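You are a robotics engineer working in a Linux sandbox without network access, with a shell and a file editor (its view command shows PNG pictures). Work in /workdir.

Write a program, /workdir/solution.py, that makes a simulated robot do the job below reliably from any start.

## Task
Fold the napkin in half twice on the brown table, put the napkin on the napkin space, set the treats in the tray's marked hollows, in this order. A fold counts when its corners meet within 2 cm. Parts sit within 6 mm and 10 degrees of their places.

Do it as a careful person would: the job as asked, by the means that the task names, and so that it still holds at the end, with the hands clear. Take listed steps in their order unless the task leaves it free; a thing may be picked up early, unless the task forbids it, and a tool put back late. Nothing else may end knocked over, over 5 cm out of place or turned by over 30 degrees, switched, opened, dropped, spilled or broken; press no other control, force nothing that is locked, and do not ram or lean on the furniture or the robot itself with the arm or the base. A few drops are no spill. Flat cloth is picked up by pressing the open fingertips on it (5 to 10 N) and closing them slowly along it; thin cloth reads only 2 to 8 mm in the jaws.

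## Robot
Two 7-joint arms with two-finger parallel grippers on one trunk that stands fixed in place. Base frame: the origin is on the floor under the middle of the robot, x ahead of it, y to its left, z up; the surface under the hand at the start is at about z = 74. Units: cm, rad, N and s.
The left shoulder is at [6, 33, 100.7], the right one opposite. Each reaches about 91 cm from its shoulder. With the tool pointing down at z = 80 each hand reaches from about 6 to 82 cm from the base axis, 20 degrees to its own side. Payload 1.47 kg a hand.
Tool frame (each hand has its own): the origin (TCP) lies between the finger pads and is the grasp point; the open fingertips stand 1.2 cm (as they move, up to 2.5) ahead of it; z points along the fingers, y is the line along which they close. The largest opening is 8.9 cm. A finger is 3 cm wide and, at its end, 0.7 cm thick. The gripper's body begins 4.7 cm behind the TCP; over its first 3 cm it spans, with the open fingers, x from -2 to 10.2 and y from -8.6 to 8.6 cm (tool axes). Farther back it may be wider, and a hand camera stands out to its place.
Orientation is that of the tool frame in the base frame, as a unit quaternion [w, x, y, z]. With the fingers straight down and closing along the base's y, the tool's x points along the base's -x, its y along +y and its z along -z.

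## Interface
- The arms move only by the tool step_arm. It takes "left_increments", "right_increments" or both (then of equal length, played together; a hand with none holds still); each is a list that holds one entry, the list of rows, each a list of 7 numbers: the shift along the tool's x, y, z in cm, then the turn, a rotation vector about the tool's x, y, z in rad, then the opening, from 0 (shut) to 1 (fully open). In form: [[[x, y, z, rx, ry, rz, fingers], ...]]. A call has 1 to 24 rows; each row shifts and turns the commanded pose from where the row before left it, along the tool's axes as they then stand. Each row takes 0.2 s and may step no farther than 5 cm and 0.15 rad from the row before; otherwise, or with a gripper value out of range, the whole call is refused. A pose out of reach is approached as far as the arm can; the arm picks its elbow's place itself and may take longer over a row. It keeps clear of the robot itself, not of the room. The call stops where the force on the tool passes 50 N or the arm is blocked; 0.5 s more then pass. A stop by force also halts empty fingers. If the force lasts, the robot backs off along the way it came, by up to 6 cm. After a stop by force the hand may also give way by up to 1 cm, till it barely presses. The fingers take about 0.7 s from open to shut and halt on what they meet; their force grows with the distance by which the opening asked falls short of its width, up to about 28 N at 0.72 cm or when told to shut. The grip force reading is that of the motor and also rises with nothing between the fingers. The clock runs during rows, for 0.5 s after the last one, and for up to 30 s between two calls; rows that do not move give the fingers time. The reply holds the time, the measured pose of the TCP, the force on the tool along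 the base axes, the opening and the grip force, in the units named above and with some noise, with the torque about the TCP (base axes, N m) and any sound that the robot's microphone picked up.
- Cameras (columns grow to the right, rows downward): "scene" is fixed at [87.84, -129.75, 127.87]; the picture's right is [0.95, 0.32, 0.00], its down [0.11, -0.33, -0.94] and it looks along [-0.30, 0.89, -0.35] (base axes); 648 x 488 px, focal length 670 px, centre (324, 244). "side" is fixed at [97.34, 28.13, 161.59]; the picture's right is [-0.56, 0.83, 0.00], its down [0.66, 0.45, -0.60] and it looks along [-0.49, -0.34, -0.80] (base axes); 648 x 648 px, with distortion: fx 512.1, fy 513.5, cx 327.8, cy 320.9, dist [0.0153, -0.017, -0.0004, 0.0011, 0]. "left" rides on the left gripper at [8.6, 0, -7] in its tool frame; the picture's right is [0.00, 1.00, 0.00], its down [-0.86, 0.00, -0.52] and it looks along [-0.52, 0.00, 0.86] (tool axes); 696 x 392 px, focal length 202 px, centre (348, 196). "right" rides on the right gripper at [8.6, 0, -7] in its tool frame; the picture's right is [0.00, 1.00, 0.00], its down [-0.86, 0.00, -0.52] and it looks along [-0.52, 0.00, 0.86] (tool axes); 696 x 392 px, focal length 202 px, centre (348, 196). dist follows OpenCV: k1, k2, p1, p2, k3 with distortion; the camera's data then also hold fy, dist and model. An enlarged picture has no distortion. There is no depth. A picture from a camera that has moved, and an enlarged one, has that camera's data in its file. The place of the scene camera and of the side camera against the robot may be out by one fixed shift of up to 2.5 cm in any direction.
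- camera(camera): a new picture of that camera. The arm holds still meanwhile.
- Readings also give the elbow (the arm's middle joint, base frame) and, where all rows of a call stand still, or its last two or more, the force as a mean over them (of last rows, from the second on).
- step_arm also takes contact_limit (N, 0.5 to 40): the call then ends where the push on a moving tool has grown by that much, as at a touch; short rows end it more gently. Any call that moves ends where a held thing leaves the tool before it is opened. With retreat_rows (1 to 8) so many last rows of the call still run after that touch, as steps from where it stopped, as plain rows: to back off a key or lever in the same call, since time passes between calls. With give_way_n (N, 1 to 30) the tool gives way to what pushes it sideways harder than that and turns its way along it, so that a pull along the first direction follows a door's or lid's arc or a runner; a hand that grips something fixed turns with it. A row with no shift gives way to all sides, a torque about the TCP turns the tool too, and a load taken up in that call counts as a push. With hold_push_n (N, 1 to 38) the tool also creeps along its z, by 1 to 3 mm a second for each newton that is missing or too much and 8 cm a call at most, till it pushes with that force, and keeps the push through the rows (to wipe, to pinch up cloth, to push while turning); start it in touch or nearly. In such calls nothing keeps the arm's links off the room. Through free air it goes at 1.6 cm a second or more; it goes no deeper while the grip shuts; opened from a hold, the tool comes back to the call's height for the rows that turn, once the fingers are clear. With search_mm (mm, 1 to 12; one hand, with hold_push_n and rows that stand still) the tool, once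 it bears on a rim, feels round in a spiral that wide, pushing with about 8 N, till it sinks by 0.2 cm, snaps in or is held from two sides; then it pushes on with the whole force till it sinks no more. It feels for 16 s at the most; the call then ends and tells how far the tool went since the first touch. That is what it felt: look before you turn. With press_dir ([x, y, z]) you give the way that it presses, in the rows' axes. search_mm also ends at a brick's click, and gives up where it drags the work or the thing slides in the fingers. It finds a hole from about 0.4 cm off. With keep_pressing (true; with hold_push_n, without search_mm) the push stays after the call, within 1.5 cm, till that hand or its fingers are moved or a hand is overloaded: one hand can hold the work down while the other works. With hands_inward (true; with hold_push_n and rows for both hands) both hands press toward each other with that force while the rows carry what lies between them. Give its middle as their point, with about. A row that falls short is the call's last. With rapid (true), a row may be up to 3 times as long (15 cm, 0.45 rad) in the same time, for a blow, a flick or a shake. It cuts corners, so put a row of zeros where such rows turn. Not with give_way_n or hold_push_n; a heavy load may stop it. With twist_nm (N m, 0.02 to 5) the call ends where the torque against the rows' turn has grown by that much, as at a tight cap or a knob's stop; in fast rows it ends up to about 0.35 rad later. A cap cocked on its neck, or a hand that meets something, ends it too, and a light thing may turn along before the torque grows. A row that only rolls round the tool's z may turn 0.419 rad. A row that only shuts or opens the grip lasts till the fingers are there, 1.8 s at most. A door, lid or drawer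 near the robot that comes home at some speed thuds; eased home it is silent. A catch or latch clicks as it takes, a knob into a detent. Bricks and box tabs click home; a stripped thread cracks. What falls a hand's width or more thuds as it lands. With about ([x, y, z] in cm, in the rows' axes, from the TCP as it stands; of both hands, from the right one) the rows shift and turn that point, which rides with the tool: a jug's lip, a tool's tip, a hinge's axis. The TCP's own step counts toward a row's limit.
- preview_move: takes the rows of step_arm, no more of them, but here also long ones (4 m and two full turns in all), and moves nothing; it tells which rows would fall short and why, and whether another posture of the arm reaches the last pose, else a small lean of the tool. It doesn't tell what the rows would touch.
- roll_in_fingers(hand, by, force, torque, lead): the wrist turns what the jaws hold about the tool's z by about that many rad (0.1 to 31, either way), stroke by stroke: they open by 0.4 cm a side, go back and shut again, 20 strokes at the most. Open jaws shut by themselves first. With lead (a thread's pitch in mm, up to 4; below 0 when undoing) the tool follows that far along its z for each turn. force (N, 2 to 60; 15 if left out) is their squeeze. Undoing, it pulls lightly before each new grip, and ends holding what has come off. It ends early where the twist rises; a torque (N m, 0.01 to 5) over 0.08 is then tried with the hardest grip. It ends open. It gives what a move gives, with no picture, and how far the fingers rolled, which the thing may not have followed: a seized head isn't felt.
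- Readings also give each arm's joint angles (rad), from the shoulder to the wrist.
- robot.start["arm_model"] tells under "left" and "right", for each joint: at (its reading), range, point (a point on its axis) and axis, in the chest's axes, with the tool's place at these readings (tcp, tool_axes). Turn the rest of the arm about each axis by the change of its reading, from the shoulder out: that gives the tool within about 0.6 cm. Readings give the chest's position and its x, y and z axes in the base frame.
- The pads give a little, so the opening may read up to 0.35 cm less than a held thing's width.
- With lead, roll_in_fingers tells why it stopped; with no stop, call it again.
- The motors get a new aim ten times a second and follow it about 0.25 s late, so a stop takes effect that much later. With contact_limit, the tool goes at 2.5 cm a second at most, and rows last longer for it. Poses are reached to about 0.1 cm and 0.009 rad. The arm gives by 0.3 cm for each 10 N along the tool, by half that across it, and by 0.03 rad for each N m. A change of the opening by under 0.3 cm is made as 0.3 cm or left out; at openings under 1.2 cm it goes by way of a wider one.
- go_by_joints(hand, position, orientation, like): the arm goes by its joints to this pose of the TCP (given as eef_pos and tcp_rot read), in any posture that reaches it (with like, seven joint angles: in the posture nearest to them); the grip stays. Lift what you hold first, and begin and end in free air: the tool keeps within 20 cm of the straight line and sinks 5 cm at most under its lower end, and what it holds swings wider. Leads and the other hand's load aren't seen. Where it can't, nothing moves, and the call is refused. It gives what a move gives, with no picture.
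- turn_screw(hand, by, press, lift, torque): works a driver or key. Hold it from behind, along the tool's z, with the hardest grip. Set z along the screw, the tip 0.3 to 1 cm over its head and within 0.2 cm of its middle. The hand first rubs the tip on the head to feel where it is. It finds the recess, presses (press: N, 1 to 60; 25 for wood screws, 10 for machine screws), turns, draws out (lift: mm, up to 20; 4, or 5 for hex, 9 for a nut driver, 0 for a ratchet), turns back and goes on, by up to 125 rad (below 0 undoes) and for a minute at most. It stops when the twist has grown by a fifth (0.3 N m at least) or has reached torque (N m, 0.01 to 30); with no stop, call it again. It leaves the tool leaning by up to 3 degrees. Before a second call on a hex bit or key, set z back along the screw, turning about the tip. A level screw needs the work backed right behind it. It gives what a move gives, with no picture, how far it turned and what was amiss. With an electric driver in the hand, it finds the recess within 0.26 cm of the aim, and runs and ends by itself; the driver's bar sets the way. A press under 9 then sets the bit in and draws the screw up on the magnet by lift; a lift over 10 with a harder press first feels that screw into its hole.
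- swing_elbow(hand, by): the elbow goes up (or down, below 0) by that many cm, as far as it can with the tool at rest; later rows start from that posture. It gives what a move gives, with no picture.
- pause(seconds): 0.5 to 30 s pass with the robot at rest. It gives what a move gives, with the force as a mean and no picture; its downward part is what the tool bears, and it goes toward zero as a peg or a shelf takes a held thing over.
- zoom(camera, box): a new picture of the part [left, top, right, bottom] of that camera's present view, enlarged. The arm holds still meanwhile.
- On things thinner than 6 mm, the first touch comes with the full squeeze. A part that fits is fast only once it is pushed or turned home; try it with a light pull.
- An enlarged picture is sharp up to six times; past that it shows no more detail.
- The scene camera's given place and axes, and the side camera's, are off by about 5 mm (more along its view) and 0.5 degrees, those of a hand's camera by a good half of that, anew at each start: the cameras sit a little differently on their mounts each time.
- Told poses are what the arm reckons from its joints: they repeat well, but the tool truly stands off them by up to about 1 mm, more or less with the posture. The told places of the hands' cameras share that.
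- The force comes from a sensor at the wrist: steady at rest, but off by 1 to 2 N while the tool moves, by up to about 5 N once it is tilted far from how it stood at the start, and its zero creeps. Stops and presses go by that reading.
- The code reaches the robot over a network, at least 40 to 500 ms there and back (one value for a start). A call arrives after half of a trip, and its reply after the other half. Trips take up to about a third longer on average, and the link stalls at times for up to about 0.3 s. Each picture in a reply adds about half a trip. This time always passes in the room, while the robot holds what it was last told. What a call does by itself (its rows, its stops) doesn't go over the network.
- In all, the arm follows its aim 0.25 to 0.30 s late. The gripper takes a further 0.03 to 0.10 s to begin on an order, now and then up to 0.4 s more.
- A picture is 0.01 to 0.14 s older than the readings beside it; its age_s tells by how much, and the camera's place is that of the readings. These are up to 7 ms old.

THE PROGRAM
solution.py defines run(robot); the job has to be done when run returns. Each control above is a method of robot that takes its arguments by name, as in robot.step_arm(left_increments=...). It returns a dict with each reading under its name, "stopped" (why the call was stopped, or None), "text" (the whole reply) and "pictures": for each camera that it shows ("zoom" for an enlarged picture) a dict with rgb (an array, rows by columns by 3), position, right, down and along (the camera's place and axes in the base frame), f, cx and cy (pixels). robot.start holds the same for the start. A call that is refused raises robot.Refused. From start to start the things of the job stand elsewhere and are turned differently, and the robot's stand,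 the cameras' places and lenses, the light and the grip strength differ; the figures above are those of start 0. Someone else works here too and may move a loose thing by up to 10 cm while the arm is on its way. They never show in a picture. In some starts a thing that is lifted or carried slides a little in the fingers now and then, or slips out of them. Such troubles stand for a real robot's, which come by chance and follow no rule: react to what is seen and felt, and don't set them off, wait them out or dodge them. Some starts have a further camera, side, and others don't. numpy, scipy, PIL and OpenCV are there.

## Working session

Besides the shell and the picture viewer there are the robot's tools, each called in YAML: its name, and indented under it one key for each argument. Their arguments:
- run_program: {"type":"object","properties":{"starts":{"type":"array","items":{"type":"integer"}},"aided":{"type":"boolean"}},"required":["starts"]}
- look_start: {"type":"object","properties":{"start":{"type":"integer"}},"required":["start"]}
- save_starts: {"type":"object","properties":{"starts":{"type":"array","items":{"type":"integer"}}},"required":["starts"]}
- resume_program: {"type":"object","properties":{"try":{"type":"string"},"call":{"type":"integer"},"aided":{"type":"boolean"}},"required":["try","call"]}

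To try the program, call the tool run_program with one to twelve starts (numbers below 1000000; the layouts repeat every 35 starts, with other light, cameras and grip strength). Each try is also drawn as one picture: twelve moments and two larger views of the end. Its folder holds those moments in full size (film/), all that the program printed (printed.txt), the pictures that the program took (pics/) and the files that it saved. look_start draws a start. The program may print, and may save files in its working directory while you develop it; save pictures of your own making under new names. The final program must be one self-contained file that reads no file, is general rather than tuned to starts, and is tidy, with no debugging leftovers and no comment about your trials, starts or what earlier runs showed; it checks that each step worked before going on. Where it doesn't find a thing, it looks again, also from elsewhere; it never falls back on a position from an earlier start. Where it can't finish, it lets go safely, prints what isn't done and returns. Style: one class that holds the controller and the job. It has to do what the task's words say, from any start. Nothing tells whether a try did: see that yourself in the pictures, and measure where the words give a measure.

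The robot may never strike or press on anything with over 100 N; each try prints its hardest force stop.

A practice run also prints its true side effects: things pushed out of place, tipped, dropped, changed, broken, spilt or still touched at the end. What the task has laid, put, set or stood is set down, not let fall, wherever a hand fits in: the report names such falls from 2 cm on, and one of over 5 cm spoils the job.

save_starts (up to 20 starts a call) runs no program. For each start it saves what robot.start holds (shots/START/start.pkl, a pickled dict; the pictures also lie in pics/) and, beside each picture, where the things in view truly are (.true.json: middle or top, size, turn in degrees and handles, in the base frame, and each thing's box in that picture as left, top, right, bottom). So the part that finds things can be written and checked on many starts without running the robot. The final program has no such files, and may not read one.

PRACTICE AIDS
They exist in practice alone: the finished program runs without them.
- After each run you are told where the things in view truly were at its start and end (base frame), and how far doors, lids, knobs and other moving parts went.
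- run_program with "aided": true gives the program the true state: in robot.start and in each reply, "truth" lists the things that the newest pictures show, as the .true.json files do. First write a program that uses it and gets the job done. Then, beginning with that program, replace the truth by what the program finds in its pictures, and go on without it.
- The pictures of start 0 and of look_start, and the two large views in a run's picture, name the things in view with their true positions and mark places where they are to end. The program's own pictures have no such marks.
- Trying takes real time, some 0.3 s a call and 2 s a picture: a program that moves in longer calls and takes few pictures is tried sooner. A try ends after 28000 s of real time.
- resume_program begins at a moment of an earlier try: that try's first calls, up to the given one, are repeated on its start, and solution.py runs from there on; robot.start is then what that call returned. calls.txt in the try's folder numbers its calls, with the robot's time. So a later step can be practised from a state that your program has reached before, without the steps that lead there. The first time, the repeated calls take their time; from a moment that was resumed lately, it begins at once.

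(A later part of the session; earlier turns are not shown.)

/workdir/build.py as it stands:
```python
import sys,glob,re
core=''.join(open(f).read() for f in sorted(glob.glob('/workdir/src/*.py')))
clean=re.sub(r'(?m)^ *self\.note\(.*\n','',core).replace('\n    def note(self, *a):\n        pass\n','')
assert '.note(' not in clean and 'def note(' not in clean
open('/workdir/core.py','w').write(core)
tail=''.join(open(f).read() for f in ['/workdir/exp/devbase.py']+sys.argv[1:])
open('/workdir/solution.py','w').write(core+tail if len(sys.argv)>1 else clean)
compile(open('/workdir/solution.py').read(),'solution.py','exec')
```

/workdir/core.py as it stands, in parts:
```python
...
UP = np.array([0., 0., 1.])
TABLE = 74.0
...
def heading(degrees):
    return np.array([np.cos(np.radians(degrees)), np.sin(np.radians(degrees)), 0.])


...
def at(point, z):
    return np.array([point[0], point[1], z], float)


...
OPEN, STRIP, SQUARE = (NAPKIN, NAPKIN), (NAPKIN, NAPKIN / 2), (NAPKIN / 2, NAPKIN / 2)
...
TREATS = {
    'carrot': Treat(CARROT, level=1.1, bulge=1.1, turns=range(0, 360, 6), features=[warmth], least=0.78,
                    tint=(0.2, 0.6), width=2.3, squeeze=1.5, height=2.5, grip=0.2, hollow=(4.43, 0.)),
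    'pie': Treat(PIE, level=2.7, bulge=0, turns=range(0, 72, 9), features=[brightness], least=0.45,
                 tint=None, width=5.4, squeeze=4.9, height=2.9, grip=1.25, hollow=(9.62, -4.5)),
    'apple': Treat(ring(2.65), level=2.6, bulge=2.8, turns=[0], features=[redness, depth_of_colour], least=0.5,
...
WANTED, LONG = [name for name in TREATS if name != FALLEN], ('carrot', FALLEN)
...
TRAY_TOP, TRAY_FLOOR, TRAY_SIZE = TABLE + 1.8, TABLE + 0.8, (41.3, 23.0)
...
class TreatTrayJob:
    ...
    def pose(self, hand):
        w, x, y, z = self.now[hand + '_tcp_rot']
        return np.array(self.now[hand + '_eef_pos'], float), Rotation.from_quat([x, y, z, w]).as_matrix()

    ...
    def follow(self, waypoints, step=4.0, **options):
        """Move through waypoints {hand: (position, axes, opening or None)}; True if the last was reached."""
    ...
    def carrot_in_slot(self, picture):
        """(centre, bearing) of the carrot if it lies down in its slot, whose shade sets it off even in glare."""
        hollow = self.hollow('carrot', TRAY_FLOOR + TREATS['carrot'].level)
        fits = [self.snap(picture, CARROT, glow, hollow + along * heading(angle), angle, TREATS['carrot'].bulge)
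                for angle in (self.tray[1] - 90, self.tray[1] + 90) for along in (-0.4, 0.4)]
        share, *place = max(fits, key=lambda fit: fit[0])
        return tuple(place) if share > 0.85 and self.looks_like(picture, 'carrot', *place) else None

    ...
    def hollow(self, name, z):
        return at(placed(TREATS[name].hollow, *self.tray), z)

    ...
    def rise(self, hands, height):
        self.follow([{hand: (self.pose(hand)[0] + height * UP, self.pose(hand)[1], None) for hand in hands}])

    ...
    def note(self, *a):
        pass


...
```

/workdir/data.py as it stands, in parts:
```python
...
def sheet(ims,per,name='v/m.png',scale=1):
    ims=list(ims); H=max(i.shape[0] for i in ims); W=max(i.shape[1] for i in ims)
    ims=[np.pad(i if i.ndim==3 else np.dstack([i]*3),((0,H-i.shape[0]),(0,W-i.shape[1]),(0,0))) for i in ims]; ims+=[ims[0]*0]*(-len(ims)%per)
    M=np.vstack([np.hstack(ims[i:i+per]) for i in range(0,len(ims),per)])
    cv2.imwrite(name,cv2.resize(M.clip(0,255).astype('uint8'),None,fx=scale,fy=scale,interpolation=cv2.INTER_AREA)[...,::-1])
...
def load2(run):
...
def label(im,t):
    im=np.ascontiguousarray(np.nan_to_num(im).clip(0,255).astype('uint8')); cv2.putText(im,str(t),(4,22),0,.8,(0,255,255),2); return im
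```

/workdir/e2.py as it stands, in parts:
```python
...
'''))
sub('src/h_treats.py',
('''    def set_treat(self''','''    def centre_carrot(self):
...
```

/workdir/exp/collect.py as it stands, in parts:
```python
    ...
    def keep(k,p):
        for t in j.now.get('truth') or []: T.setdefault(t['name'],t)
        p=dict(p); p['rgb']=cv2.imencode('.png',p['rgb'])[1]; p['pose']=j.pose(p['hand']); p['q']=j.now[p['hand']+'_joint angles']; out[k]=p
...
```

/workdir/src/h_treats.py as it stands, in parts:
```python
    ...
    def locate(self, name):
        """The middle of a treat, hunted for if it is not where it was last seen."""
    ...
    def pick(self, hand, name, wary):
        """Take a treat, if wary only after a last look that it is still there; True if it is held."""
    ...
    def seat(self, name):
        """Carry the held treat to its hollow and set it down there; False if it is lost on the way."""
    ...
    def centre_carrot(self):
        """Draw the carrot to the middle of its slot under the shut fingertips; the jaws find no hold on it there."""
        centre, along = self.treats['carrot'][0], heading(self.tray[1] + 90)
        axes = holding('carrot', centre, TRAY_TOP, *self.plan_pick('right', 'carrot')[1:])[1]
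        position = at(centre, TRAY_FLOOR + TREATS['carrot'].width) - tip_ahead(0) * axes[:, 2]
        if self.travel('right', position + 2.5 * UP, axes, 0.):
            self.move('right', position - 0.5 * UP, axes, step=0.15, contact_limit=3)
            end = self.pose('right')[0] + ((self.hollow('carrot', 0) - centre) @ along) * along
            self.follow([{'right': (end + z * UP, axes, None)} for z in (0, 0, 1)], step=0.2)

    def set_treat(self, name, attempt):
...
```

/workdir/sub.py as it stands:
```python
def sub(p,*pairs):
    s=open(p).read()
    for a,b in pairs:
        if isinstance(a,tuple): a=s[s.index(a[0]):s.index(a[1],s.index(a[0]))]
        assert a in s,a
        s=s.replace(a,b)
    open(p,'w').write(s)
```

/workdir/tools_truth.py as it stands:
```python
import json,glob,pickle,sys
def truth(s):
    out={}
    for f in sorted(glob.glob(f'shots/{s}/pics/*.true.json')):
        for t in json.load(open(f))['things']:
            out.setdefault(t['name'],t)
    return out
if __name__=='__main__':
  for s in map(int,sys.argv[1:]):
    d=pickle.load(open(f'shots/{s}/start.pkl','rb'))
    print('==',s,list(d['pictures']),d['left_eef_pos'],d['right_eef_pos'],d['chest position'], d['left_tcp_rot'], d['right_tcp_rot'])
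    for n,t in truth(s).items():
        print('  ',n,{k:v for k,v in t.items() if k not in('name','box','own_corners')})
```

run_program:
  starts: [8820,8824,8827,8829,8834,8837,8841,8847,8850,8853]

```text
start 8820: the program ran to its end; ended at 393 s after 211 calls; force stops 0; side effects: none; picture: runs/079_start8820/film.png
truly, at the start (base frame, cm): napkin middle [50.6, 17.4, 74.2], its own corners [[34.8, 33.3, 74.0], [34.2, 2.1, 74.0], [66.2, 1.2, 74.1], [66.8, 33.1, 74.0]], 100% lying open; brown table top [66.0, -5.0, 74.0], turned -90.0 degrees; napkin space top [47.1, -22.0, 74.8], turned -94.0 degrees; wooden treat tray middle [46.5, -31.1, 74.9], turned -94.0 degrees; small milk bottle middle [65.8, -58.3, 79.2], turned 145.0 degrees; mince pie middle [78.4, -30.0, 75.4], turned -69.0 degrees; small orange middle [68.8, -30.2, 76.2], turned 134.0 degrees; small apple middle [78.0, -13.7, 76.4], turned -91.0 degrees; carrot middle [64.8, -11.9, 75.1], turned 25.0 degrees
truly, at the end (base frame, cm): napkin middle [47.2, -22.2, 75.1], its own corners [[55.3, -15.6, 74.9], [55.5, -15.9, 74.9], [55.4, -16.3, 74.8], [54.7, -15.2, 75.0]], 23% lying open; brown table top [66.0, -5.0, 74.0], turned -90.0 degrees; napkin space top [47.1, -22.0, 74.8], turned -94.0 degrees; wooden treat tray middle [46.5, -31.1, 74.9], turned -94.0 degrees; small milk bottle middle [52.0, -41.1, 80.0], turned 108.0 degrees; mince pie middle [41.2, -40.4, 76.2], turned -163.0 degrees; small orange middle [51.5, -48.6, 77.0], turned 113.0 degrees; small apple middle [40.7, -48.0, 77.2], turned 170.0 degrees; carrot middle [46.3, -35.4, 75.9], turned 87.0 degrees
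The napkin lies folded on its space and all treats sit in their hollows.

start 8824: the program ran to its end; ended at 388 s after 212 calls; force stops 0; side effects: none; picture: runs/079_start8824/film.png
truly, at the start (base frame, cm): napkin middle [47.6, 19.6, 74.2], its own corners [[37.3, 39.5, 74.0], [27.4, 10.0, 74.0], [57.5, -0.6, 74.1], [67.8, 29.7, 74.0]], 100% lying open; brown table top [61.0, -5.0, 74.0], turned -90.0 degrees; napkin space top [41.6, -18.1, 74.8], turned -90.0 degrees; wooden treat tray middle [41.6, -27.2, 74.9], turned -90.0 degrees; small milk bottle middle [67.2, -25.6, 79.2], turned 177.0 degrees; mince pie middle [73.5, -44.5, 75.4], turned 123.0 degrees; small orange middle [60.3, -48.5, 76.2], turned 57.0 degrees; small apple middle [58.7, -37.7, 76.4], turned -168.0 degrees; carrot middle [69.2, -11.0, 75.1], turned 17.0 degrees
truly, at the end (base frame, cm): napkin middle [42.0, -18.1, 75.1], its own corners [[48.8, -10.7, 74.9], [49.7, -10.8, 74.9], [49.3, -11.6, 74.8], [48.9, -11.0, 75.0]], 22% lying open; brown table top [61.0, -5.0, 74.0], turned -90.0 degrees; napkin space top [41.6, -18.1, 74.8], turned -90.0 degrees; wooden treat tray middle [41.6, -27.2, 74.9], turned -90.0 degrees; small milk bottle middle [48.0, -36.9, 80.0], turned 115.0 degrees; mince pie middle [37.1, -37.1, 76.2], turned 46.0 degrees; small orange middle [48.1, -44.4, 77.0], turned 58.0 degrees; small apple middle [37.1, -44.5, 77.2], turned 117.0 degrees; carrot middle [41.7, -31.6, 75.9], turned -90.0 degrees
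The napkin lies folded on its space and all treats sit in their hollows.

start 8827: the program ran to its end; ended at 416 s after 225 calls; force stops 0; side effects: none; picture: runs/079_start8827/film.png
truly, at the start (base frame, cm): napkin middle [56.4, 20.9, 74.2], its own corners [[35.8, 29.6, 74.0], [47.0, 0.6, 74.0], [77.0, 11.8, 74.1], [65.4, 41.6, 74.0]], 100% lying open; brown table top [66.0, -5.0, 74.0], turned -90.0 degrees; napkin space top [44.4, -21.4, 74.8], turned -87.0 degrees; wooden treat tray middle [44.8, -30.5, 74.9], turned -87.0 degrees; small milk bottle middle [65.6, -55.0, 79.2], turned 137.0 degrees; mince pie middle [64.4, -28.0, 75.4], turned -146.0 degrees; small orange middle [66.1, -45.3, 76.2], turned 88.0 degrees; small apple middle [81.1, -13.1, 76.4], turned 45.0 degrees; carrot middle [69.7, -16.3, 75.1], turned -17.0 degrees
truly, at the end (base frame, cm): napkin middle [44.1, -21.0, 75.3], its own corners [[50.3, -13.3, 74.9], [49.7, -13.2, 74.9], [49.2, -13.4, 74.8], [50.7, -13.9, 74.9]], 19% lying open; brown table top [66.0, -5.0, 74.0], turned -90.0 degrees; napkin space top [44.4, -21.4, 74.8], turned -87.0 degrees; wooden treat tray middle [44.8, -30.5, 74.9], turned -87.0 degrees; small milk bottle middle [51.6, -40.0, 80.0], turned 76.0 degrees; mince pie middle [40.7, -40.5, 76.2], turned 116.0 degrees; small orange middle [51.9, -47.4, 77.0], turned 112.0 degrees; small apple middle [41.1, -47.7, 77.2], turned -53.0 degrees; carrot middle [45.1, -35.1, 75.9], turned -88.0 degrees
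The napkin lies folded on its space and all treats sit in their hollows.

start 8829: the program ran to its end; ended at 498 s after 212 calls; force stops 0; side effects: none; picture: runs/079_start8829/film.png
truly, at the start (base frame, cm): napkin middle [44.9, 19.4, 74.2], its own corners [[28.7, 34.8, 74.0], [29.0, 3.7, 74.0], [60.9, 3.6, 74.1], [60.6, 35.5, 74.0]], 100% lying open; brown table top [61.0, -5.0, 74.0], turned -90.0 degrees; napkin space top [40.6, -24.9, 74.8], turned -90.0 degrees; wooden treat tray middle [40.6, -34.0, 74.9], turned -90.0 degrees; small milk bottle middle [58.3, -16.3, 79.2], turned -78.0 degrees; mince pie middle [67.8, -21.0, 75.4], turned -178.0 degrees; small orange middle [61.1, -39.9, 76.2], turned 114.0 degrees; small apple middle [58.9, -31.1, 76.4], turned -89.0 degrees; carrot middle [68.6, -6.7, 75.1], turned 22.0 degrees
truly, at the end (base frame, cm): napkin middle [40.7, -24.7, 75.1], its own corners [[48.3, -17.5, 74.9], [46.9, -16.3, 74.9], [47.2, -16.8, 74.8], [47.7, -17.8, 75.0]], 22% lying open; brown table top [61.0, -5.0, 74.0], turned -90.0 degrees; napkin space top [40.6, -24.9, 74.8], turned -90.0 degrees; wooden treat tray middle [40.6, -34.0, 74.9], turned -90.0 degrees; small milk bottle middle [47.0, -43.6, 80.0], turned -151.0 degrees; mince pie middle [36.4, -43.6, 76.2], turned 102.0 degrees; small orange middle [47.0, -51.1, 77.0], turned 97.0 degrees; small apple middle [36.4, -51.0, 77.2], turned -131.0 degrees; carrot middle [40.6, -38.4, 75.9], turned -90.0 degrees
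The napkin lies folded on its space and all treats sit in their hollows.

start 8834: the program ran to its end; ended at 474 s after 211 calls; force stops 0; side effects: none; picture: runs/079_start8834/film.png
truly, at the start (base frame, cm): napkin middle [47.5, 26.0, 74.2], its own corners [[34.5, 44.3, 74.0], [28.8, 13.7, 74.0], [60.2, 7.4, 74.1], [66.1, 38.8, 74.0]], 100% lying open; brown table top [61.0, 0.0, 74.0], turned -90.0 degrees; napkin space top [43.9, -17.7, 74.8], turned -93.0 degrees; wooden treat tray middle [43.4, -26.9, 74.9], turned -93.0 degrees; small milk bottle middle [63.8, -13.6, 79.2], turned -92.0 degrees; mince pie middle [62.3, -44.1, 75.4], turned -171.0 degrees; small orange middle [53.1, -54.1, 76.2], turned -42.0 degrees; small apple middle [70.8, -23.0, 76.4], turned -31.0 degrees; carrot middle [66.3, -2.9, 75.1], turned 2.0 degrees
truly, at the end (base frame, cm): napkin middle [43.5, -17.7, 75.1], its own corners [[50.7, -11.1, 74.9], [50.7, -10.6, 74.9], [51.0, -10.3, 74.8], [51.3, -11.0, 74.9]], 22% lying open; brown table top [61.0, 0.0, 74.0], turned -90.0 degrees; napkin space top [43.9, -17.7, 74.8], turned -93.0 degrees; wooden treat tray middle [43.4, -26.9, 74.9], turned -93.0 degrees; small milk bottle middle [49.2, -36.7, 80.0], turned -165.0 degrees; mince pie middle [38.2, -36.1, 76.2], turned -74.0 degrees; small orange middle [48.8, -44.3, 77.0], turned -32.0 degrees; small apple middle [37.8, -43.8, 77.2], turned -78.0 degrees; carrot middle [43.0, -30.9, 75.9], turned -94.0 degrees
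The napkin lies folded on its space and all treats sit in their hollows.

start 8837: the program ran to its end; ended at 395 s after 224 calls; force stops 0; side effects: none; picture: runs/079_start8837/film.png
truly, at the start (base frame, cm): napkin middle [51.4, 19.6, 74.2], its own corners [[35.4, 35.3, 74.0], [35.2, 4.2, 74.0], [67.2, 3.5, 74.1], [67.4, 35.5, 74.0]], 100% lying open; brown table top [61.0, -5.0, 74.0], turned -90.0 degrees; napkin space top [44.2, -21.9, 74.8], turned -89.0 degrees; wooden treat tray middle [44.4, -31.1, 74.9], turned -89.0 degrees; small milk bottle middle [69.4, -26.7, 79.2], turned -13.0 degrees; mince pie middle [74.9, -14.7, 75.4], turned 24.0 degrees; small orange middle [72.7, -51.7, 76.2], turned -154.0 degrees; small apple middle [76.5, -5.8, 76.4], turned 55.0 degrees; carrot middle [62.2, -12.5, 75.1], turned 17.0 degrees
truly, at the end (base frame, cm): napkin middle [44.7, -22.0, 75.1], its own corners [[51.7, -14.9, 74.9], [52.8, -15.2, 75.0], [52.2, -15.7, 74.8], [51.1, -14.7, 74.9]], 22% lying open; brown table top [61.0, -5.0, 74.0], turned -90.0 degrees; napkin space top [44.2, -21.9, 74.8], turned -89.0 degrees; wooden treat tray middle [44.4, -31.1, 74.9], turned -89.0 degrees; small milk bottle middle [51.0, -40.5, 80.0], turned -78.0 degrees; mince pie middle [40.1, -40.6, 76.2], turned -114.0 degrees; small orange middle [51.1, -48.1, 77.0], turned -156.0 degrees; small apple middle [40.3, -48.4, 77.2], turned 105.0 degrees; carrot middle [44.6, -35.4, 75.9], turned -89.0 degrees
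The napkin lies folded on its space and all treats sit in their hollows.

start 8841: the program ran to its end; ended at 453 s after 250 calls; force stops 0; side effects: none; picture: runs/079_start8841/film.png
truly, at the start (base frame, cm): napkin middle [58.4, 36.6, 74.2], its own corners [[37.9, 45.6, 74.0], [48.7, 16.4, 74.0], [78.8, 27.1, 74.1], [67.8, 57.1, 74.0]], 100% lying open; brown table top [71.0, 10.0, 74.0], turned -90.0 degrees; napkin space top [48.3, -30.0, 74.8], turned 87.0 degrees; wooden treat tray middle [48.8, -20.9, 74.9], turned 87.0 degrees; small milk bottle middle [73.5, -41.7, 79.2], turned -170.0 degrees; mince pie middle [70.3, -4.6, 75.4], turned -76.0 degrees; small orange middle [89.9, -20.7, 76.2], turned 149.0 degrees; small apple middle [72.2, -14.3, 76.4], turned 92.0 degrees; carrot middle [62.0, 7.8, 75.1], turned -27.0 degrees
truly, at the end (base frame, cm): napkin middle [48.7, -30.3, 75.1], its own corners [[55.6, -23.0, 74.8], [57.7, -25.1, 74.9], [57.7, -24.9, 74.8], [55.8, -23.2, 74.9]], 23% lying open; brown table top [71.0, 10.0, 74.0], turned -90.0 degrees; napkin space top [48.3, -30.0, 74.8], turned 87.0 degrees; wooden treat tray middle [48.8, -20.9, 74.9], turned 87.0 degrees; small milk bottle middle [43.1, -10.8, 80.0], turned -92.0 degrees; mince pie middle [53.6, -11.5, 76.2], turned -65.0 degrees; small orange middle [43.5, -3.7, 77.0], turned 104.0 degrees; small apple middle [54.1, -3.9, 77.2], turned 147.0 degrees; carrot middle [49.0, -16.6, 75.9], turned -92.0 degrees
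The napkin lies folded on its space and all treats sit in their hollows.

start 8847: the program ran to its end; ended at 534 s after 287 calls; force stops 0; side effects: none; picture: runs/079_start8847/film.png
truly, at the start (base frame, cm): napkin middle [56.3, 24.2, 74.2], its own corners [[36.9, 35.4, 74.0], [44.5, 5.2, 74.0], [75.6, 12.6, 74.1], [67.8, 43.6, 74.0]], 100% lying open; brown table top [66.0, 0.0, 74.0], turned -90.0 degrees; napkin space top [44.8, -21.9, 74.8], turned -88.0 degrees; wooden treat tray middle [45.0, -31.0, 74.9], turned -88.0 degrees; small milk bottle middle [50.8, -2.4, 79.2], turned 56.0 degrees; mince pie middle [64.5, -18.6, 75.4], turned -98.0 degrees; small orange middle [77.1, -47.9, 76.2], turned 60.0 degrees; small apple middle [76.1, -23.7, 76.4], turned 7.0 degrees; carrot middle [62.2, -2.0, 75.1], turned -31.0 degrees
truly, at the end (base frame, cm): napkin middle [44.8, -21.2, 75.1], its own corners [[51.6, -13.8, 74.8], [51.5, -13.7, 74.8], [50.7, -14.8, 74.8], [51.8, -13.6, 74.9]], 22% lying open; brown table top [66.0, 0.0, 74.0], turned -90.0 degrees; napkin space top [44.8, -20.9, 74.8], turned -88.0 degrees; wooden treat tray middle [45.1, -30.1, 74.9], turned -88.0 degrees; small milk bottle middle [51.8, -39.3, 80.0], turned -66.0 degrees; mince pie middle [41.1, -39.9, 76.2], turned -84.0 degrees; small orange middle [52.1, -46.9, 77.0], turned 54.0 degrees; small apple middle [41.3, -47.3, 77.2], turned -73.0 degrees; carrot middle [45.4, -34.3, 75.9], turned 93.0 degrees
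The napkin lies folded on its space and all treats sit in their hollows.

start 8850: the program ran to its end; ended at 689 s after 364 calls; force stops 0; side effects: none; picture: runs/079_start8850/film.png
truly, at the start (base frame, cm): napkin middle [44.2, 24.0, 74.2], its own corners [[29.1, 40.5, 74.0], [27.2, 9.4, 74.0], [59.1, 7.1, 74.1], [61.0, 39.0, 74.0]], 100% lying open; brown table top [61.0, 5.0, 74.0], turned -90.0 degrees; napkin space top [39.9, -11.6, 74.8], turned -86.0 degrees; wooden treat tray middle [40.5, -20.7, 74.9], turned -86.0 degrees; small milk bottle middle [59.6, -14.0, 79.2], turned -124.0 degrees; mince pie middle [68.1, -0.1, 75.4], turned -11.0 degrees; small orange middle [70.6, -12.5, 76.2], turned 3.0 degrees; small apple middle [62.4, -39.7, 76.4], turned -164.0 degrees; carrot middle [60.1, 1.9, 75.1], turned 15.0 degrees
truly, at the end (base frame, cm): napkin middle [39.9, -11.6, 75.2], its own corners [[46.2, -3.6, 74.8], [46.4, -3.7, 74.8], [45.8, -4.5, 74.8], [46.6, -4.3, 75.2]], 22% lying open; brown table top [61.0, 5.0, 74.0], turned -90.0 degrees; napkin space top [39.9, -11.6, 74.8], turned -86.0 degrees; wooden treat tray middle [40.5, -20.7, 74.9], turned -86.0 degrees; small milk bottle middle [47.3, -29.8, 80.0], turned 161.0 degrees; mince pie middle [36.6, -30.4, 76.2], turned -125.0 degrees; small orange middle [47.8, -37.4, 77.0], turned -19.0 degrees; small apple middle [37.1, -38.0, 77.2], turned 115.0 degrees; carrot middle [41.5, -25.0, 75.9], turned 94.0 degrees
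I cannot seat the carrot. Not done: set the treats in their hollows.

start 8853: the program ran to its end; ended at 427 s after 210 calls; force stops 0; side effects: none; picture: runs/079_start8853/film.png
truly, at the start (base frame, cm): napkin middle [40.2, 9.9, 74.2], its own corners [[23.2, 24.5, 74.0], [25.1, -6.6, 74.0], [57.0, -5.1, 74.1], [55.1, 26.8, 74.0]], 100% lying open; brown table top [56.0, -5.0, 74.0], turned -90.0 degrees; napkin space top [36.5, -25.0, 74.8], turned -90.0 degrees; wooden treat tray middle [36.4, -34.1, 74.9], turned -90.0 degrees; small milk bottle middle [60.2, -40.3, 79.2], turned -14.0 degrees; mince pie middle [66.6, -31.0, 75.4], turned 65.0 degrees; small orange middle [62.1, -51.8, 76.2], turned -74.0 degrees; small apple middle [55.7, -22.8, 76.4], turned 85.0 degrees; carrot middle [60.6, -9.1, 75.1], turned -14.0 degrees; white greeting card middle [82.0, -51.0, 79.3], turned -106.0 degrees; blue greeting card middle [82.0, 7.0, 79.3], turned -81.0 degrees
truly, at the end (base frame, cm): napkin middle [36.7, -24.9, 75.1], its own corners [[43.8, -18.3, 74.9], [44.4, -18.6, 74.9], [44.3, -19.1, 74.8], [43.6, -17.9, 74.9]], 21% lying open; brown table top [56.0, -5.0, 74.0], turned -90.0 degrees; napkin space top [36.5, -25.0, 74.8], turned -90.0 degrees; wooden treat tray middle [36.4, -34.1, 74.9], turned -90.0 degrees; small milk bottle middle [42.7, -43.8, 80.0], turned -64.0 degrees; mince pie middle [31.8, -43.6, 76.2], turned 111.0 degrees; small orange middle [42.5, -51.4, 77.0], turned -33.0 degrees; small apple middle [31.6, -51.1, 77.2], turned 138.0 degrees; carrot middle [36.2, -38.4, 75.9], turned -91.0 degrees
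The napkin lies folded on its space and all treats sit in their hollows.
```

```bash
cd /workdir; cat > t_c6.py <<'E'
from data import *
from core import *
j,P,T=load2('runs/079_start8850')
for p,h in zip(P,['left']*5+['right']*199): p['hand']=h
j.tray=np.array([40.5,-20.7,75.8]),274.
ims=[]
for p in P:
    if p['n']>115:
        r=j.carrot_in_slot(p); print(p['n'],r and (r[0]-j.hollow('carrot',75.9)).round(2)[:2],end='; ')
        ims.append(label(p['rgb'],p['n']))
sheet(ims[:20]+ims[-20:],5,scale=.42)
E
timeout 30 python t_c6.py; tail -n 62 runs/079_start8850/calls.txt | cut -c1-30 | tr '\n' ';'; ls -l --time-style=full-iso runs/079_*/printed.txt | cut -c30-
```

```text
119 None; 130 None; 132 None; 141 None; 143 None; 145 None; 148 None; 151 None; 156 None; 163 [0.65 0.33]; 166 [0.55 0.38]; 168 [0.63 0.31]; 170 [0.41 0.3 ]; 172 None; 175 None; 181 None; 189 [0.66 0.32]; 191 [0.54 0.3 ]; 193 None; 196 None; 201 None; 205 None; 213 [0.69 0.35]; 216 None; 219 [0.28 0.29]; 221 None; 225 None; 229 None; 234 None; 242 [0.67 0.34]; 245 None; 248 [0.51 0.31]; 251 None; 254 None; 259 None; 261 None; 270 [0.68 0.36]; 272 [0.65 0.35]; 280 [0.73 0.32]; 282 [0.63 0.36]; 284 [0.72 0.34]; 286 [0.71 0.32]; 293 [0.74 0.3 ]; 295 [0.62 0.36]; 298 [0.73 0.32]; 300 [0.75 0.33]; 307 [0.78 0.34]; 309 [0.66 0.36]; 311 [0.77 0.33]; 313 [0.75 0.32]; 321 [0.76 0.33]; 323 [0.65 0.35]; 325 [0.73 0.32]; 327 [0.76 0.32]; 334 [0.75 0.32]; 337 [0.68 0.38]; 339 [0.73 0.3 ]; 341 [0.78 0.33]; 348 [0.78 0.33]; 350 [0.68 0.37]; 352 [0.77 0.31]; 354 [0.76 0.33]; 362 [0.88 0.33]; 364 [0.73 0.36]; 366 [0.83 0.33]; 368 [0.85 0.34]; 376 [0.89 0.33]; 378 [0.77 0.37]; 380 [0.93 0.3 ]; 382 [0.87 0.32]; 389 [0.99 0.32]; 391 [0.9  0.37]; 393 [0.99 0.32]; 395 [1.01 0.33]; 403 [1.01 0.3 ]; 405 [0.92 0.4 ]; 407 [1.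   0.32]; 303 592.9 s go_by_joints;304 593.1 s zoom;305 595.4 s go_by_joints;306 595.6 s zoom;307 597.3 s go_by_joints;308 597.6 s zoom;309 599.5 s go_by_joints;310 599.8 s zoom;311 602.1 s go_by_joints;312 603.8 s step_arm;313 608.3 s step_arm;314 610.8 s step_arm;315 613.2 s step_arm;316 614.6 s go_by_joints;317 614.9 s zoom;318 617.1 s go_by_joints;319 617.4 s zoom;320 619.1 s go_by_joints;321 619.4 s zoom;322 621.3 s go_by_joints;323 621.5 s zoom;324 623.9 s go_by_joints;325 625.5 s step_arm;326 629.7 s step_arm;327 632.5 s step_arm;328 634.9 s step_arm;329 636.3 s go_by_joints;330 636.5 s zoom;331 638.8 s go_by_joints;332 639.0 s zoom;333 640.6 s go_by_joints;334 640.9 s zoom;335 642.8 s go_by_joints;336 643.1 s zoom;337 645.5 s go_by_joints;338 647.2 s step_arm;339 651.6 s step_arm;340 654.4 s step_arm;341 656.8 s step_arm;342 658.3 s go_by_joints;343 658.5 s zoom;344 660.7 s go_by_joints;345 660.9 s zoom;346 662.6 s go_by_joints;347 662.8 s zoom;348 664.8 s go_by_joints;349 665.0 s zoom;350 666.8 s go_by_joints;351 668.4 s step_arm;352 672.6 s step_arm;353 675.6 s step_arm;354 677.2 s step_arm;355 678.6 s go_by_joints;356 678.8 s zoom;357 681.1 s go_by_joints;358 681.4 s zoom;359 683.2 s go_by_joints;360 683.5 s zoom;361 684.9 s go_by_joints;362 686.1 s step_arm;363 687.9 s go_by_joints;364 689.1 s step_arm;026-12-28 08:43:49.407066828 +0000 runs/079_start8820/printed.txt
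026-12-28 08:44:50.471064085 +0000 runs/079_start8824/printed.txt
026-12-28 08:45:28.511062377 +0000 runs/079_start8827/printed.txt
026-12-28 08:45:39.227061896 +0000 runs/079_start8829/printed.txt
026-12-28 08:45:28.295062387 +0000 runs/079_start8834/printed.txt
026-12-28 08:43:59.939066355 +0000 runs/079_start8837/printed.txt
026-12-28 08:45:38.627061923 +0000 runs/079_start8841/printed.txt
026-12-28 08:47:56.491055731 +0000 runs/079_start8847/printed.txt
026-12-28 08:50:21.031049240 +0000 runs/079_start8850/printed.txt
026-12-28 08:45:03.259063511 +0000 runs/079_start8853/printed.txt
```

View /workdir/v/m.png

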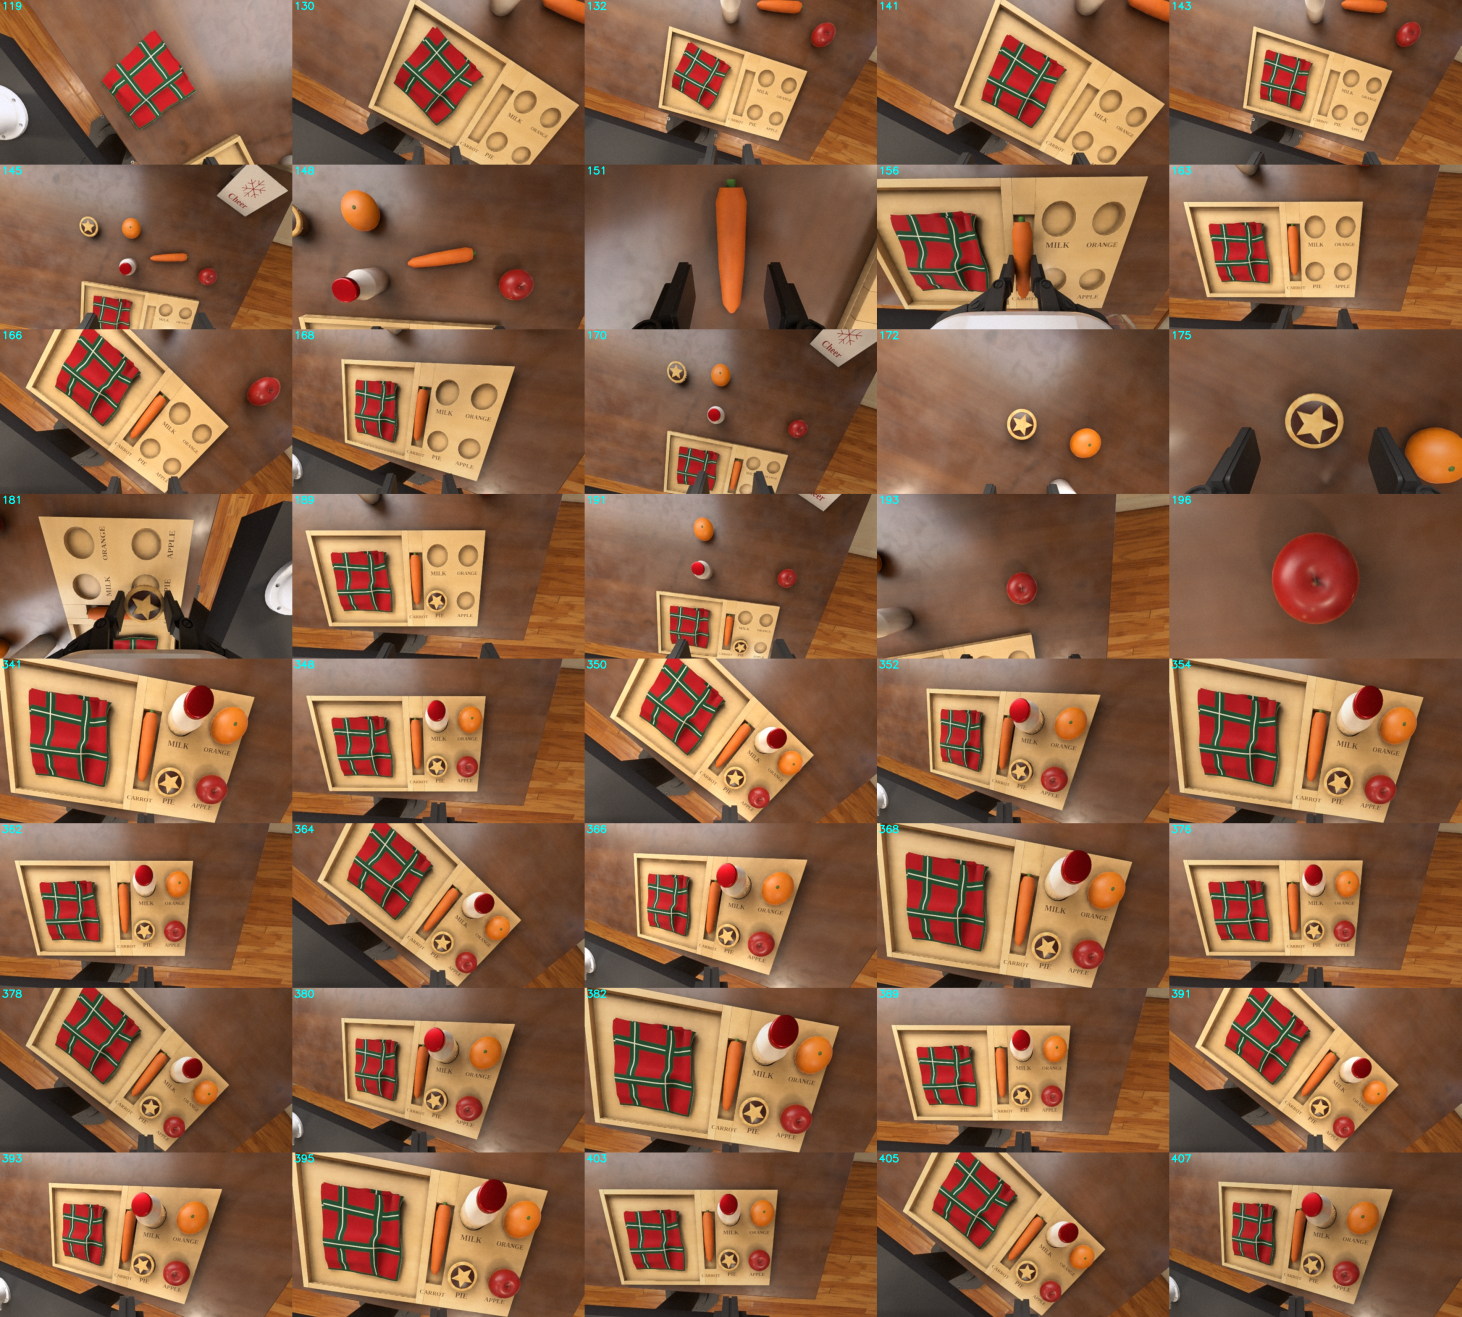

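```bash
cd /workdir; cat > e3.py <<'E'
from sub import sub
sub('src/h_treats.py',
('''            self.follow([{'right': (end + z * UP, axes, None)} for z in (0, 0, 1)], step=0.2)
''','''            self.follow([{'right': (point, axes, None)} for point in [self.pose('right')[0]] * 6 + [end] * 3],
                        step=0.15, hold_push_n=PUSH[0], press_dir=(-axes[2]).tolist())
            self.rise(['right'], 2)
'''))
E
python e3.py; cat > exp/nud.py <<'E'
PUSH=[4]
@guarded
def run(j):
    T=j.T; j.tray=at(T['tray']['centre'],TRAY_TOP),{8820:-94,8824:-90,8837:-89,8853:-90,8850:-86}[j.start_no]*1.
    j.napkin=at(T['napkin']['centre'],TABLE),180.,OPEN; j.bounds=np.array([24,-52.]),np.array([75,40.])
    for n in WANTED:
        if n in T: j.treats[n]=at(T[n]['centre'],TABLE+TREATS[n].level),0.
    j.locate('carrot'); assert j.pick('right','carrot',False) and j.seat('carrot')
    if j.start_no%2==0:
        for n in WANTED[1:]: j.treats[n]=j.hollow(n,TRAY_FLOOR+TREATS[n].level),0.
    al=heading(j.tray[1]+90); keep=j.hollow; out=[]
    def off(): j.locate('carrot'); return ((np.array(j.T['carrot']['centre'])-keep('carrot',0))@np.c_[al,heading(j.tray[1])]).round(2).tolist()
    print('first',off())
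    for push,d in (3,.6),(3,-.6),(7,.6),(7,-.6):
        PUSH[0]=push; j.hollow=lambda n,z: j.treats['carrot'][0]+d*al
        j.centre_carrot(); del j.hollow
        print(push,d,off(),end='; ')
E
python build.py exp/nud.py
```

```text
(no output)
```

run_program:
  starts: [8820,8837,8853,8824]
  aided: true

```text
start 8820: the program ran to its end; ended at 111 s after 68 calls; force stops 0; side effects: none; picture: runs/080_start8820/film.png
truly, at the start (base frame, cm): napkin middle [50.6, 17.4, 74.2], its own corners [[34.8, 33.3, 74.0], [34.2, 2.1, 74.0], [66.2, 1.2, 74.1], [66.8, 33.1, 74.0]], 100% lying open; brown table top [66.0, -5.0, 74.0], turned -90.0 degrees; napkin space top [47.1, -22.0, 74.8], turned -94.0 degrees; wooden treat tray middle [46.5, -31.1, 74.9], turned -94.0 degrees; small milk bottle middle [65.8, -58.3, 79.2], turned 145.0 degrees; mince pie middle [78.4, -30.0, 75.4], turned -69.0 degrees; small orange middle [68.8, -30.2, 76.2], turned 134.0 degrees; small apple middle [78.0, -13.7, 76.4], turned -91.0 degrees; carrot middle [64.8, -11.9, 75.1], turned 25.0 degrees
truly, at the end (base frame, cm): napkin middle [50.6, 17.4, 74.2], its own corners [[34.8, 33.3, 74.0], [34.2, 2.1, 74.0], [66.2, 1.2, 74.1], [66.8, 33.1, 74.0]], 100% lying open; brown table top [66.0, -5.0, 74.0], turned -90.0 degrees; napkin space top [47.1, -22.0, 74.8], turned -94.0 degrees; wooden treat tray middle [46.5, -31.1, 74.9], turned -94.0 degrees; small milk bottle middle [65.8, -58.3, 79.2], turned 145.0 degrees; mince pie middle [78.4, -30.0, 75.4], turned -69.0 degrees; small orange middle [68.8, -30.2, 76.2], turned 134.0 degrees; small apple middle [78.0, -13.7, 76.4], turned -91.0 degrees; carrot middle [47.4, -35.7, 75.9],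 turned 88.0 degrees
first [0.22, -0.1]
3 0.6 [0.72, -0.13]; 3 -0.6 [0.83, -0.03]; 7 0.6 [1.32, 0.12]; 7 -0.6 [1.32, 0.12];

start 8837: the program ran to its end; ended at 83 s after 48 calls; force stops 0; side effects: none; picture: runs/080_start8837/film.png
truly, at the start (base frame, cm): napkin middle [51.4, 19.6, 74.2], its own corners [[35.4, 35.3, 74.0], [35.2, 4.2, 74.0], [67.2, 3.5, 74.1], [67.4, 35.5, 74.0]], 100% lying open; brown table top [61.0, -5.0, 74.0], turned -90.0 degrees; napkin space top [44.2, -21.9, 74.8], turned -89.0 degrees; wooden treat tray middle [44.4, -31.1, 74.9], turned -89.0 degrees; small milk bottle middle [69.4, -26.7, 79.2], turned -13.0 degrees; mince pie middle [74.9, -14.7, 75.4], turned 24.0 degrees; small orange middle [72.7, -51.7, 76.2], turned -154.0 degrees; small apple middle [76.5, -5.8, 76.4], turned 55.0 degrees; carrot middle [62.2, -12.5, 75.1], turned 17.0 degrees
truly, at the end (base frame, cm): napkin middle [51.4, 19.6, 74.2], its own corners [[35.4, 35.3, 74.0], [35.2, 4.2, 74.0], [67.2, 3.5, 74.1], [67.4, 35.5, 74.0]], 100% lying open; brown table top [61.0, -5.0, 74.0], turned -90.0 degrees; napkin space top [44.2, -21.9, 74.8], turned -89.0 degrees; wooden treat tray middle [44.4, -31.1, 74.9], turned -89.0 degrees; small milk bottle middle [69.4, -26.7, 79.2], turned -13.0 degrees; mince pie middle [74.9, -14.7, 75.4], turned 24.0 degrees; small orange middle [72.7, -51.7, 76.2], turned -154.0 degrees; small apple middle [76.5, -5.8, 76.4], turned 55.0 degrees; carrot middle [44.8, -35.6, 75.9], turned -88.0 degrees
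first [0.12, 0.03]
3 0.6 [0.72, 0.05]; 3 -0.6 [0.12, 0.03]; 7 0.6 [0.82, 0.05]; 7 -0.6 [0.32, 0.04];

start 8853: the program ran to its end; ended at 100 s after 48 calls; force stops 0; side effects: none; picture: runs/080_start8853/film.png
truly, at the start (base frame, cm): napkin middle [40.2, 9.9, 74.2], its own corners [[23.2, 24.5, 74.0], [25.1, -6.6, 74.0], [57.0, -5.1, 74.1], [55.1, 26.8, 74.0]], 100% lying open; brown table top [56.0, -5.0, 74.0], turned -90.0 degrees; napkin space top [36.5, -25.0, 74.8], turned -90.0 degrees; wooden treat tray middle [36.4, -34.1, 74.9], turned -90.0 degrees; small milk bottle middle [60.2, -40.3, 79.2], turned -14.0 degrees; mince pie middle [66.6, -31.0, 75.4], turned 65.0 degrees; small orange middle [62.1, -51.8, 76.2], turned -74.0 degrees; small apple middle [55.7, -22.8, 76.4], turned 85.0 degrees; carrot middle [60.6, -9.1, 75.1], turned -14.0 degrees; white greeting card middle [82.0, -51.0, 79.3], turned -106.0 degrees; blue greeting card middle [82.0, 7.0, 79.3], turned -81.0 degrees
truly, at the end (base frame, cm): napkin middle [40.2, 9.9, 74.2], its own corners [[23.2, 24.5, 74.0], [25.1, -6.6, 74.0], [57.0, -5.1, 74.1], [55.1, 26.8, 74.0]], 100% lying open; brown table top [56.0, -5.0, 74.0], turned -90.0 degrees; napkin space top [36.5, -25.0, 74.8], turned -90.0 degrees; wooden treat tray middle [36.4, -34.1, 74.9], turned -90.0 degrees; small milk bottle middle [60.2, -40.3, 79.2], turned -14.0 degrees; mince pie middle [66.6, -31.0, 75.4], turned 65.0 degrees; small orange middle [62.1, -51.8, 76.2], turned -74.0 degrees; small apple middle [55.7, -22.8, 76.4], turned 85.0 degrees; carrot middle [36.6, -38.7, 75.9], turned -90.0 degrees; blue greeting card middle [82.0, 7.0, 79.3], turned -81.0 degrees
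first [-0.15, 0.01]
3 0.6 [0.45, 0.01]; 3 -0.6 [-0.15, 0.01]; 7 0.6 [0.55, 0.01]; 7 -0.6 [0.25, 0.01];

start 8824: the program ran to its end; ended at 89 s after 48 calls; force stops 0; side effects: none; picture: runs/080_start8824/film.png
truly, at the start (base frame, cm): napkin middle [47.6, 19.6, 74.2], its own corners [[37.3, 39.5, 74.0], [27.4, 10.0, 74.0], [57.5, -0.6, 74.1], [67.8, 29.7, 74.0]], 100% lying open; brown table top [61.0, -5.0, 74.0], turned -90.0 degrees; napkin space top [41.6, -18.1, 74.8], turned -90.0 degrees; wooden treat tray middle [41.6, -27.2, 74.9], turned -90.0 degrees; small milk bottle middle [67.2, -25.6, 79.2], turned 177.0 degrees; mince pie middle [73.5, -44.5, 75.4], turned 123.0 degrees; small orange middle [60.3, -48.5, 76.2], turned 57.0 degrees; small apple middle [58.7, -37.7, 76.4], turned -168.0 degrees; carrot middle [69.2, -11.0, 75.1], turned 17.0 degrees
truly, at the end (base frame, cm): napkin middle [47.6, 19.6, 74.2], its own corners [[37.3, 39.5, 74.0], [27.4, 10.0, 74.0], [57.5, -0.6, 74.1], [67.8, 29.7, 74.0]], 100% lying open; brown table top [61.0, -5.0, 74.0], turned -90.0 degrees; napkin space top [41.6, -18.1, 74.8], turned -90.0 degrees; wooden treat tray middle [41.6, -27.2, 74.9], turned -90.0 degrees; small milk bottle middle [67.2, -25.6, 79.2], turned 177.0 degrees; mince pie middle [73.5, -44.5, 75.4], turned 123.0 degrees; small orange middle [60.3, -48.5, 76.2], turned 57.0 degrees; small apple middle [58.7, -37.7, 76.4], turned -168.0 degrees; carrot middle [41.5, -31.8, 75.9], turned -89.0 degrees
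first [-0.17, 0.06]
3 0.6 [0.33, -0.04]; 3 -0.6 [-0.27, 0.06]; 7 0.6 [0.23, 0.06]; 7 -0.6 [-0.07, 0.16];
```

```bash
cd /workdir; cp cand_079.py solution.py; tail -n 4 runs/080_*/log.txt | cut -c1-200
```

```text
==> runs/080_start8820/log.txt <==
46|78 tray 0.75 ([0.04 0.2  0.  ] -0.28)
54|86 tray 0.76 ([ 0.07 -0.13  0.  ] -0.29)
56|89 tray 0 ()
58|93 tray 0.84 ([-0.05  0.11  0.  ] 0.05)

==> runs/080_start8824/log.txt <==
9|21 tray 0.70 ([-0.01 -0.01  0.  ] -0.31)
11|27 down carrot -0.08 2.31
45|86 SHORT {'right': array([-0.5, -0. , -0.5])} time_s: 85.7 | left_eef_pos: [46.17, 3.33, 101.95] | left_tcp_rot: [0.0, 0.0, 1.0, 0.0] | left_ft_force: [-0.3, -0.3, 0.2] | left_torque: [0.04, -0.04,

==> runs/080_start8837/log.txt <==
9|19 tray 0.62 ([-0.05 -0.05  0.  ] 0.71)
11|24 down carrot -0.12 2.32

==> runs/080_start8853/log.txt <==
9|21 tray 0.82 ([-0.01 -0.16  0.  ] -0.57)
11|28 down carrot -0.14 2.32
```

```bash
cd /workdir; cat > exp/nud.py <<'E'
PUSH=[3]
class Dev(Dev):
    def call(s,c,**k):
        r=super().call(c,**k)
        if getattr(s,'on',0) and c=='step_arm':
            p,a=s.pose('right'); s.note('N',[x for x in k if 'incr' not in x],(p+2.5*a[:,2]-s.treats['carrot'][0]).round(2),a[:,2].round(2),a[:,0].round(2),r['right_ft_force'],r['right_grip_width'],str(r['stopped'])[:50])
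        return r
@guarded
def run(j):
    T=j.T; j.tray=at(T['tray']['centre'],TRAY_TOP),{8820:-94,8827:-87,8834:-93,8847:-88,8850:-86}[j.start_no]*1.
    j.napkin=at(T['napkin']['centre'],TABLE),180.,OPEN; j.bounds=np.array([24,-52.]),np.array([75,40.])
    for n in WANTED:
        if n in T: j.treats[n]=at(T[n]['centre'],TABLE+TREATS[n].level),0.
    j.locate('carrot'); assert j.pick('right','carrot',False) and j.seat('carrot')
    real=dict(j.treats)
    al=heading(j.tray[1]+90); keep=j.hollow; out=[]
    def off(): j.locate('carrot'); return ((np.array(j.T['carrot']['centre'])-keep('carrot',0))@np.c_[al,heading(j.tray[1])]).round(2).tolist()
    print('first',off())
    for fake,d in (0,.5),(0,-.5),(1,.5),(1,-.5):
        if fake:
            for n in WANTED[1:]: j.treats[n]=j.hollow(n,TRAY_FLOOR+TREATS[n].level),0.
        j.hollow=lambda n,z: j.treats['carrot'][0]+d*al
        j.on=1; j.centre_carrot(); del j.hollow; j.on=0
        print(fake,d,off(),end='; ')
E
python build.py exp/nud.py
```

```text
(no output)
```

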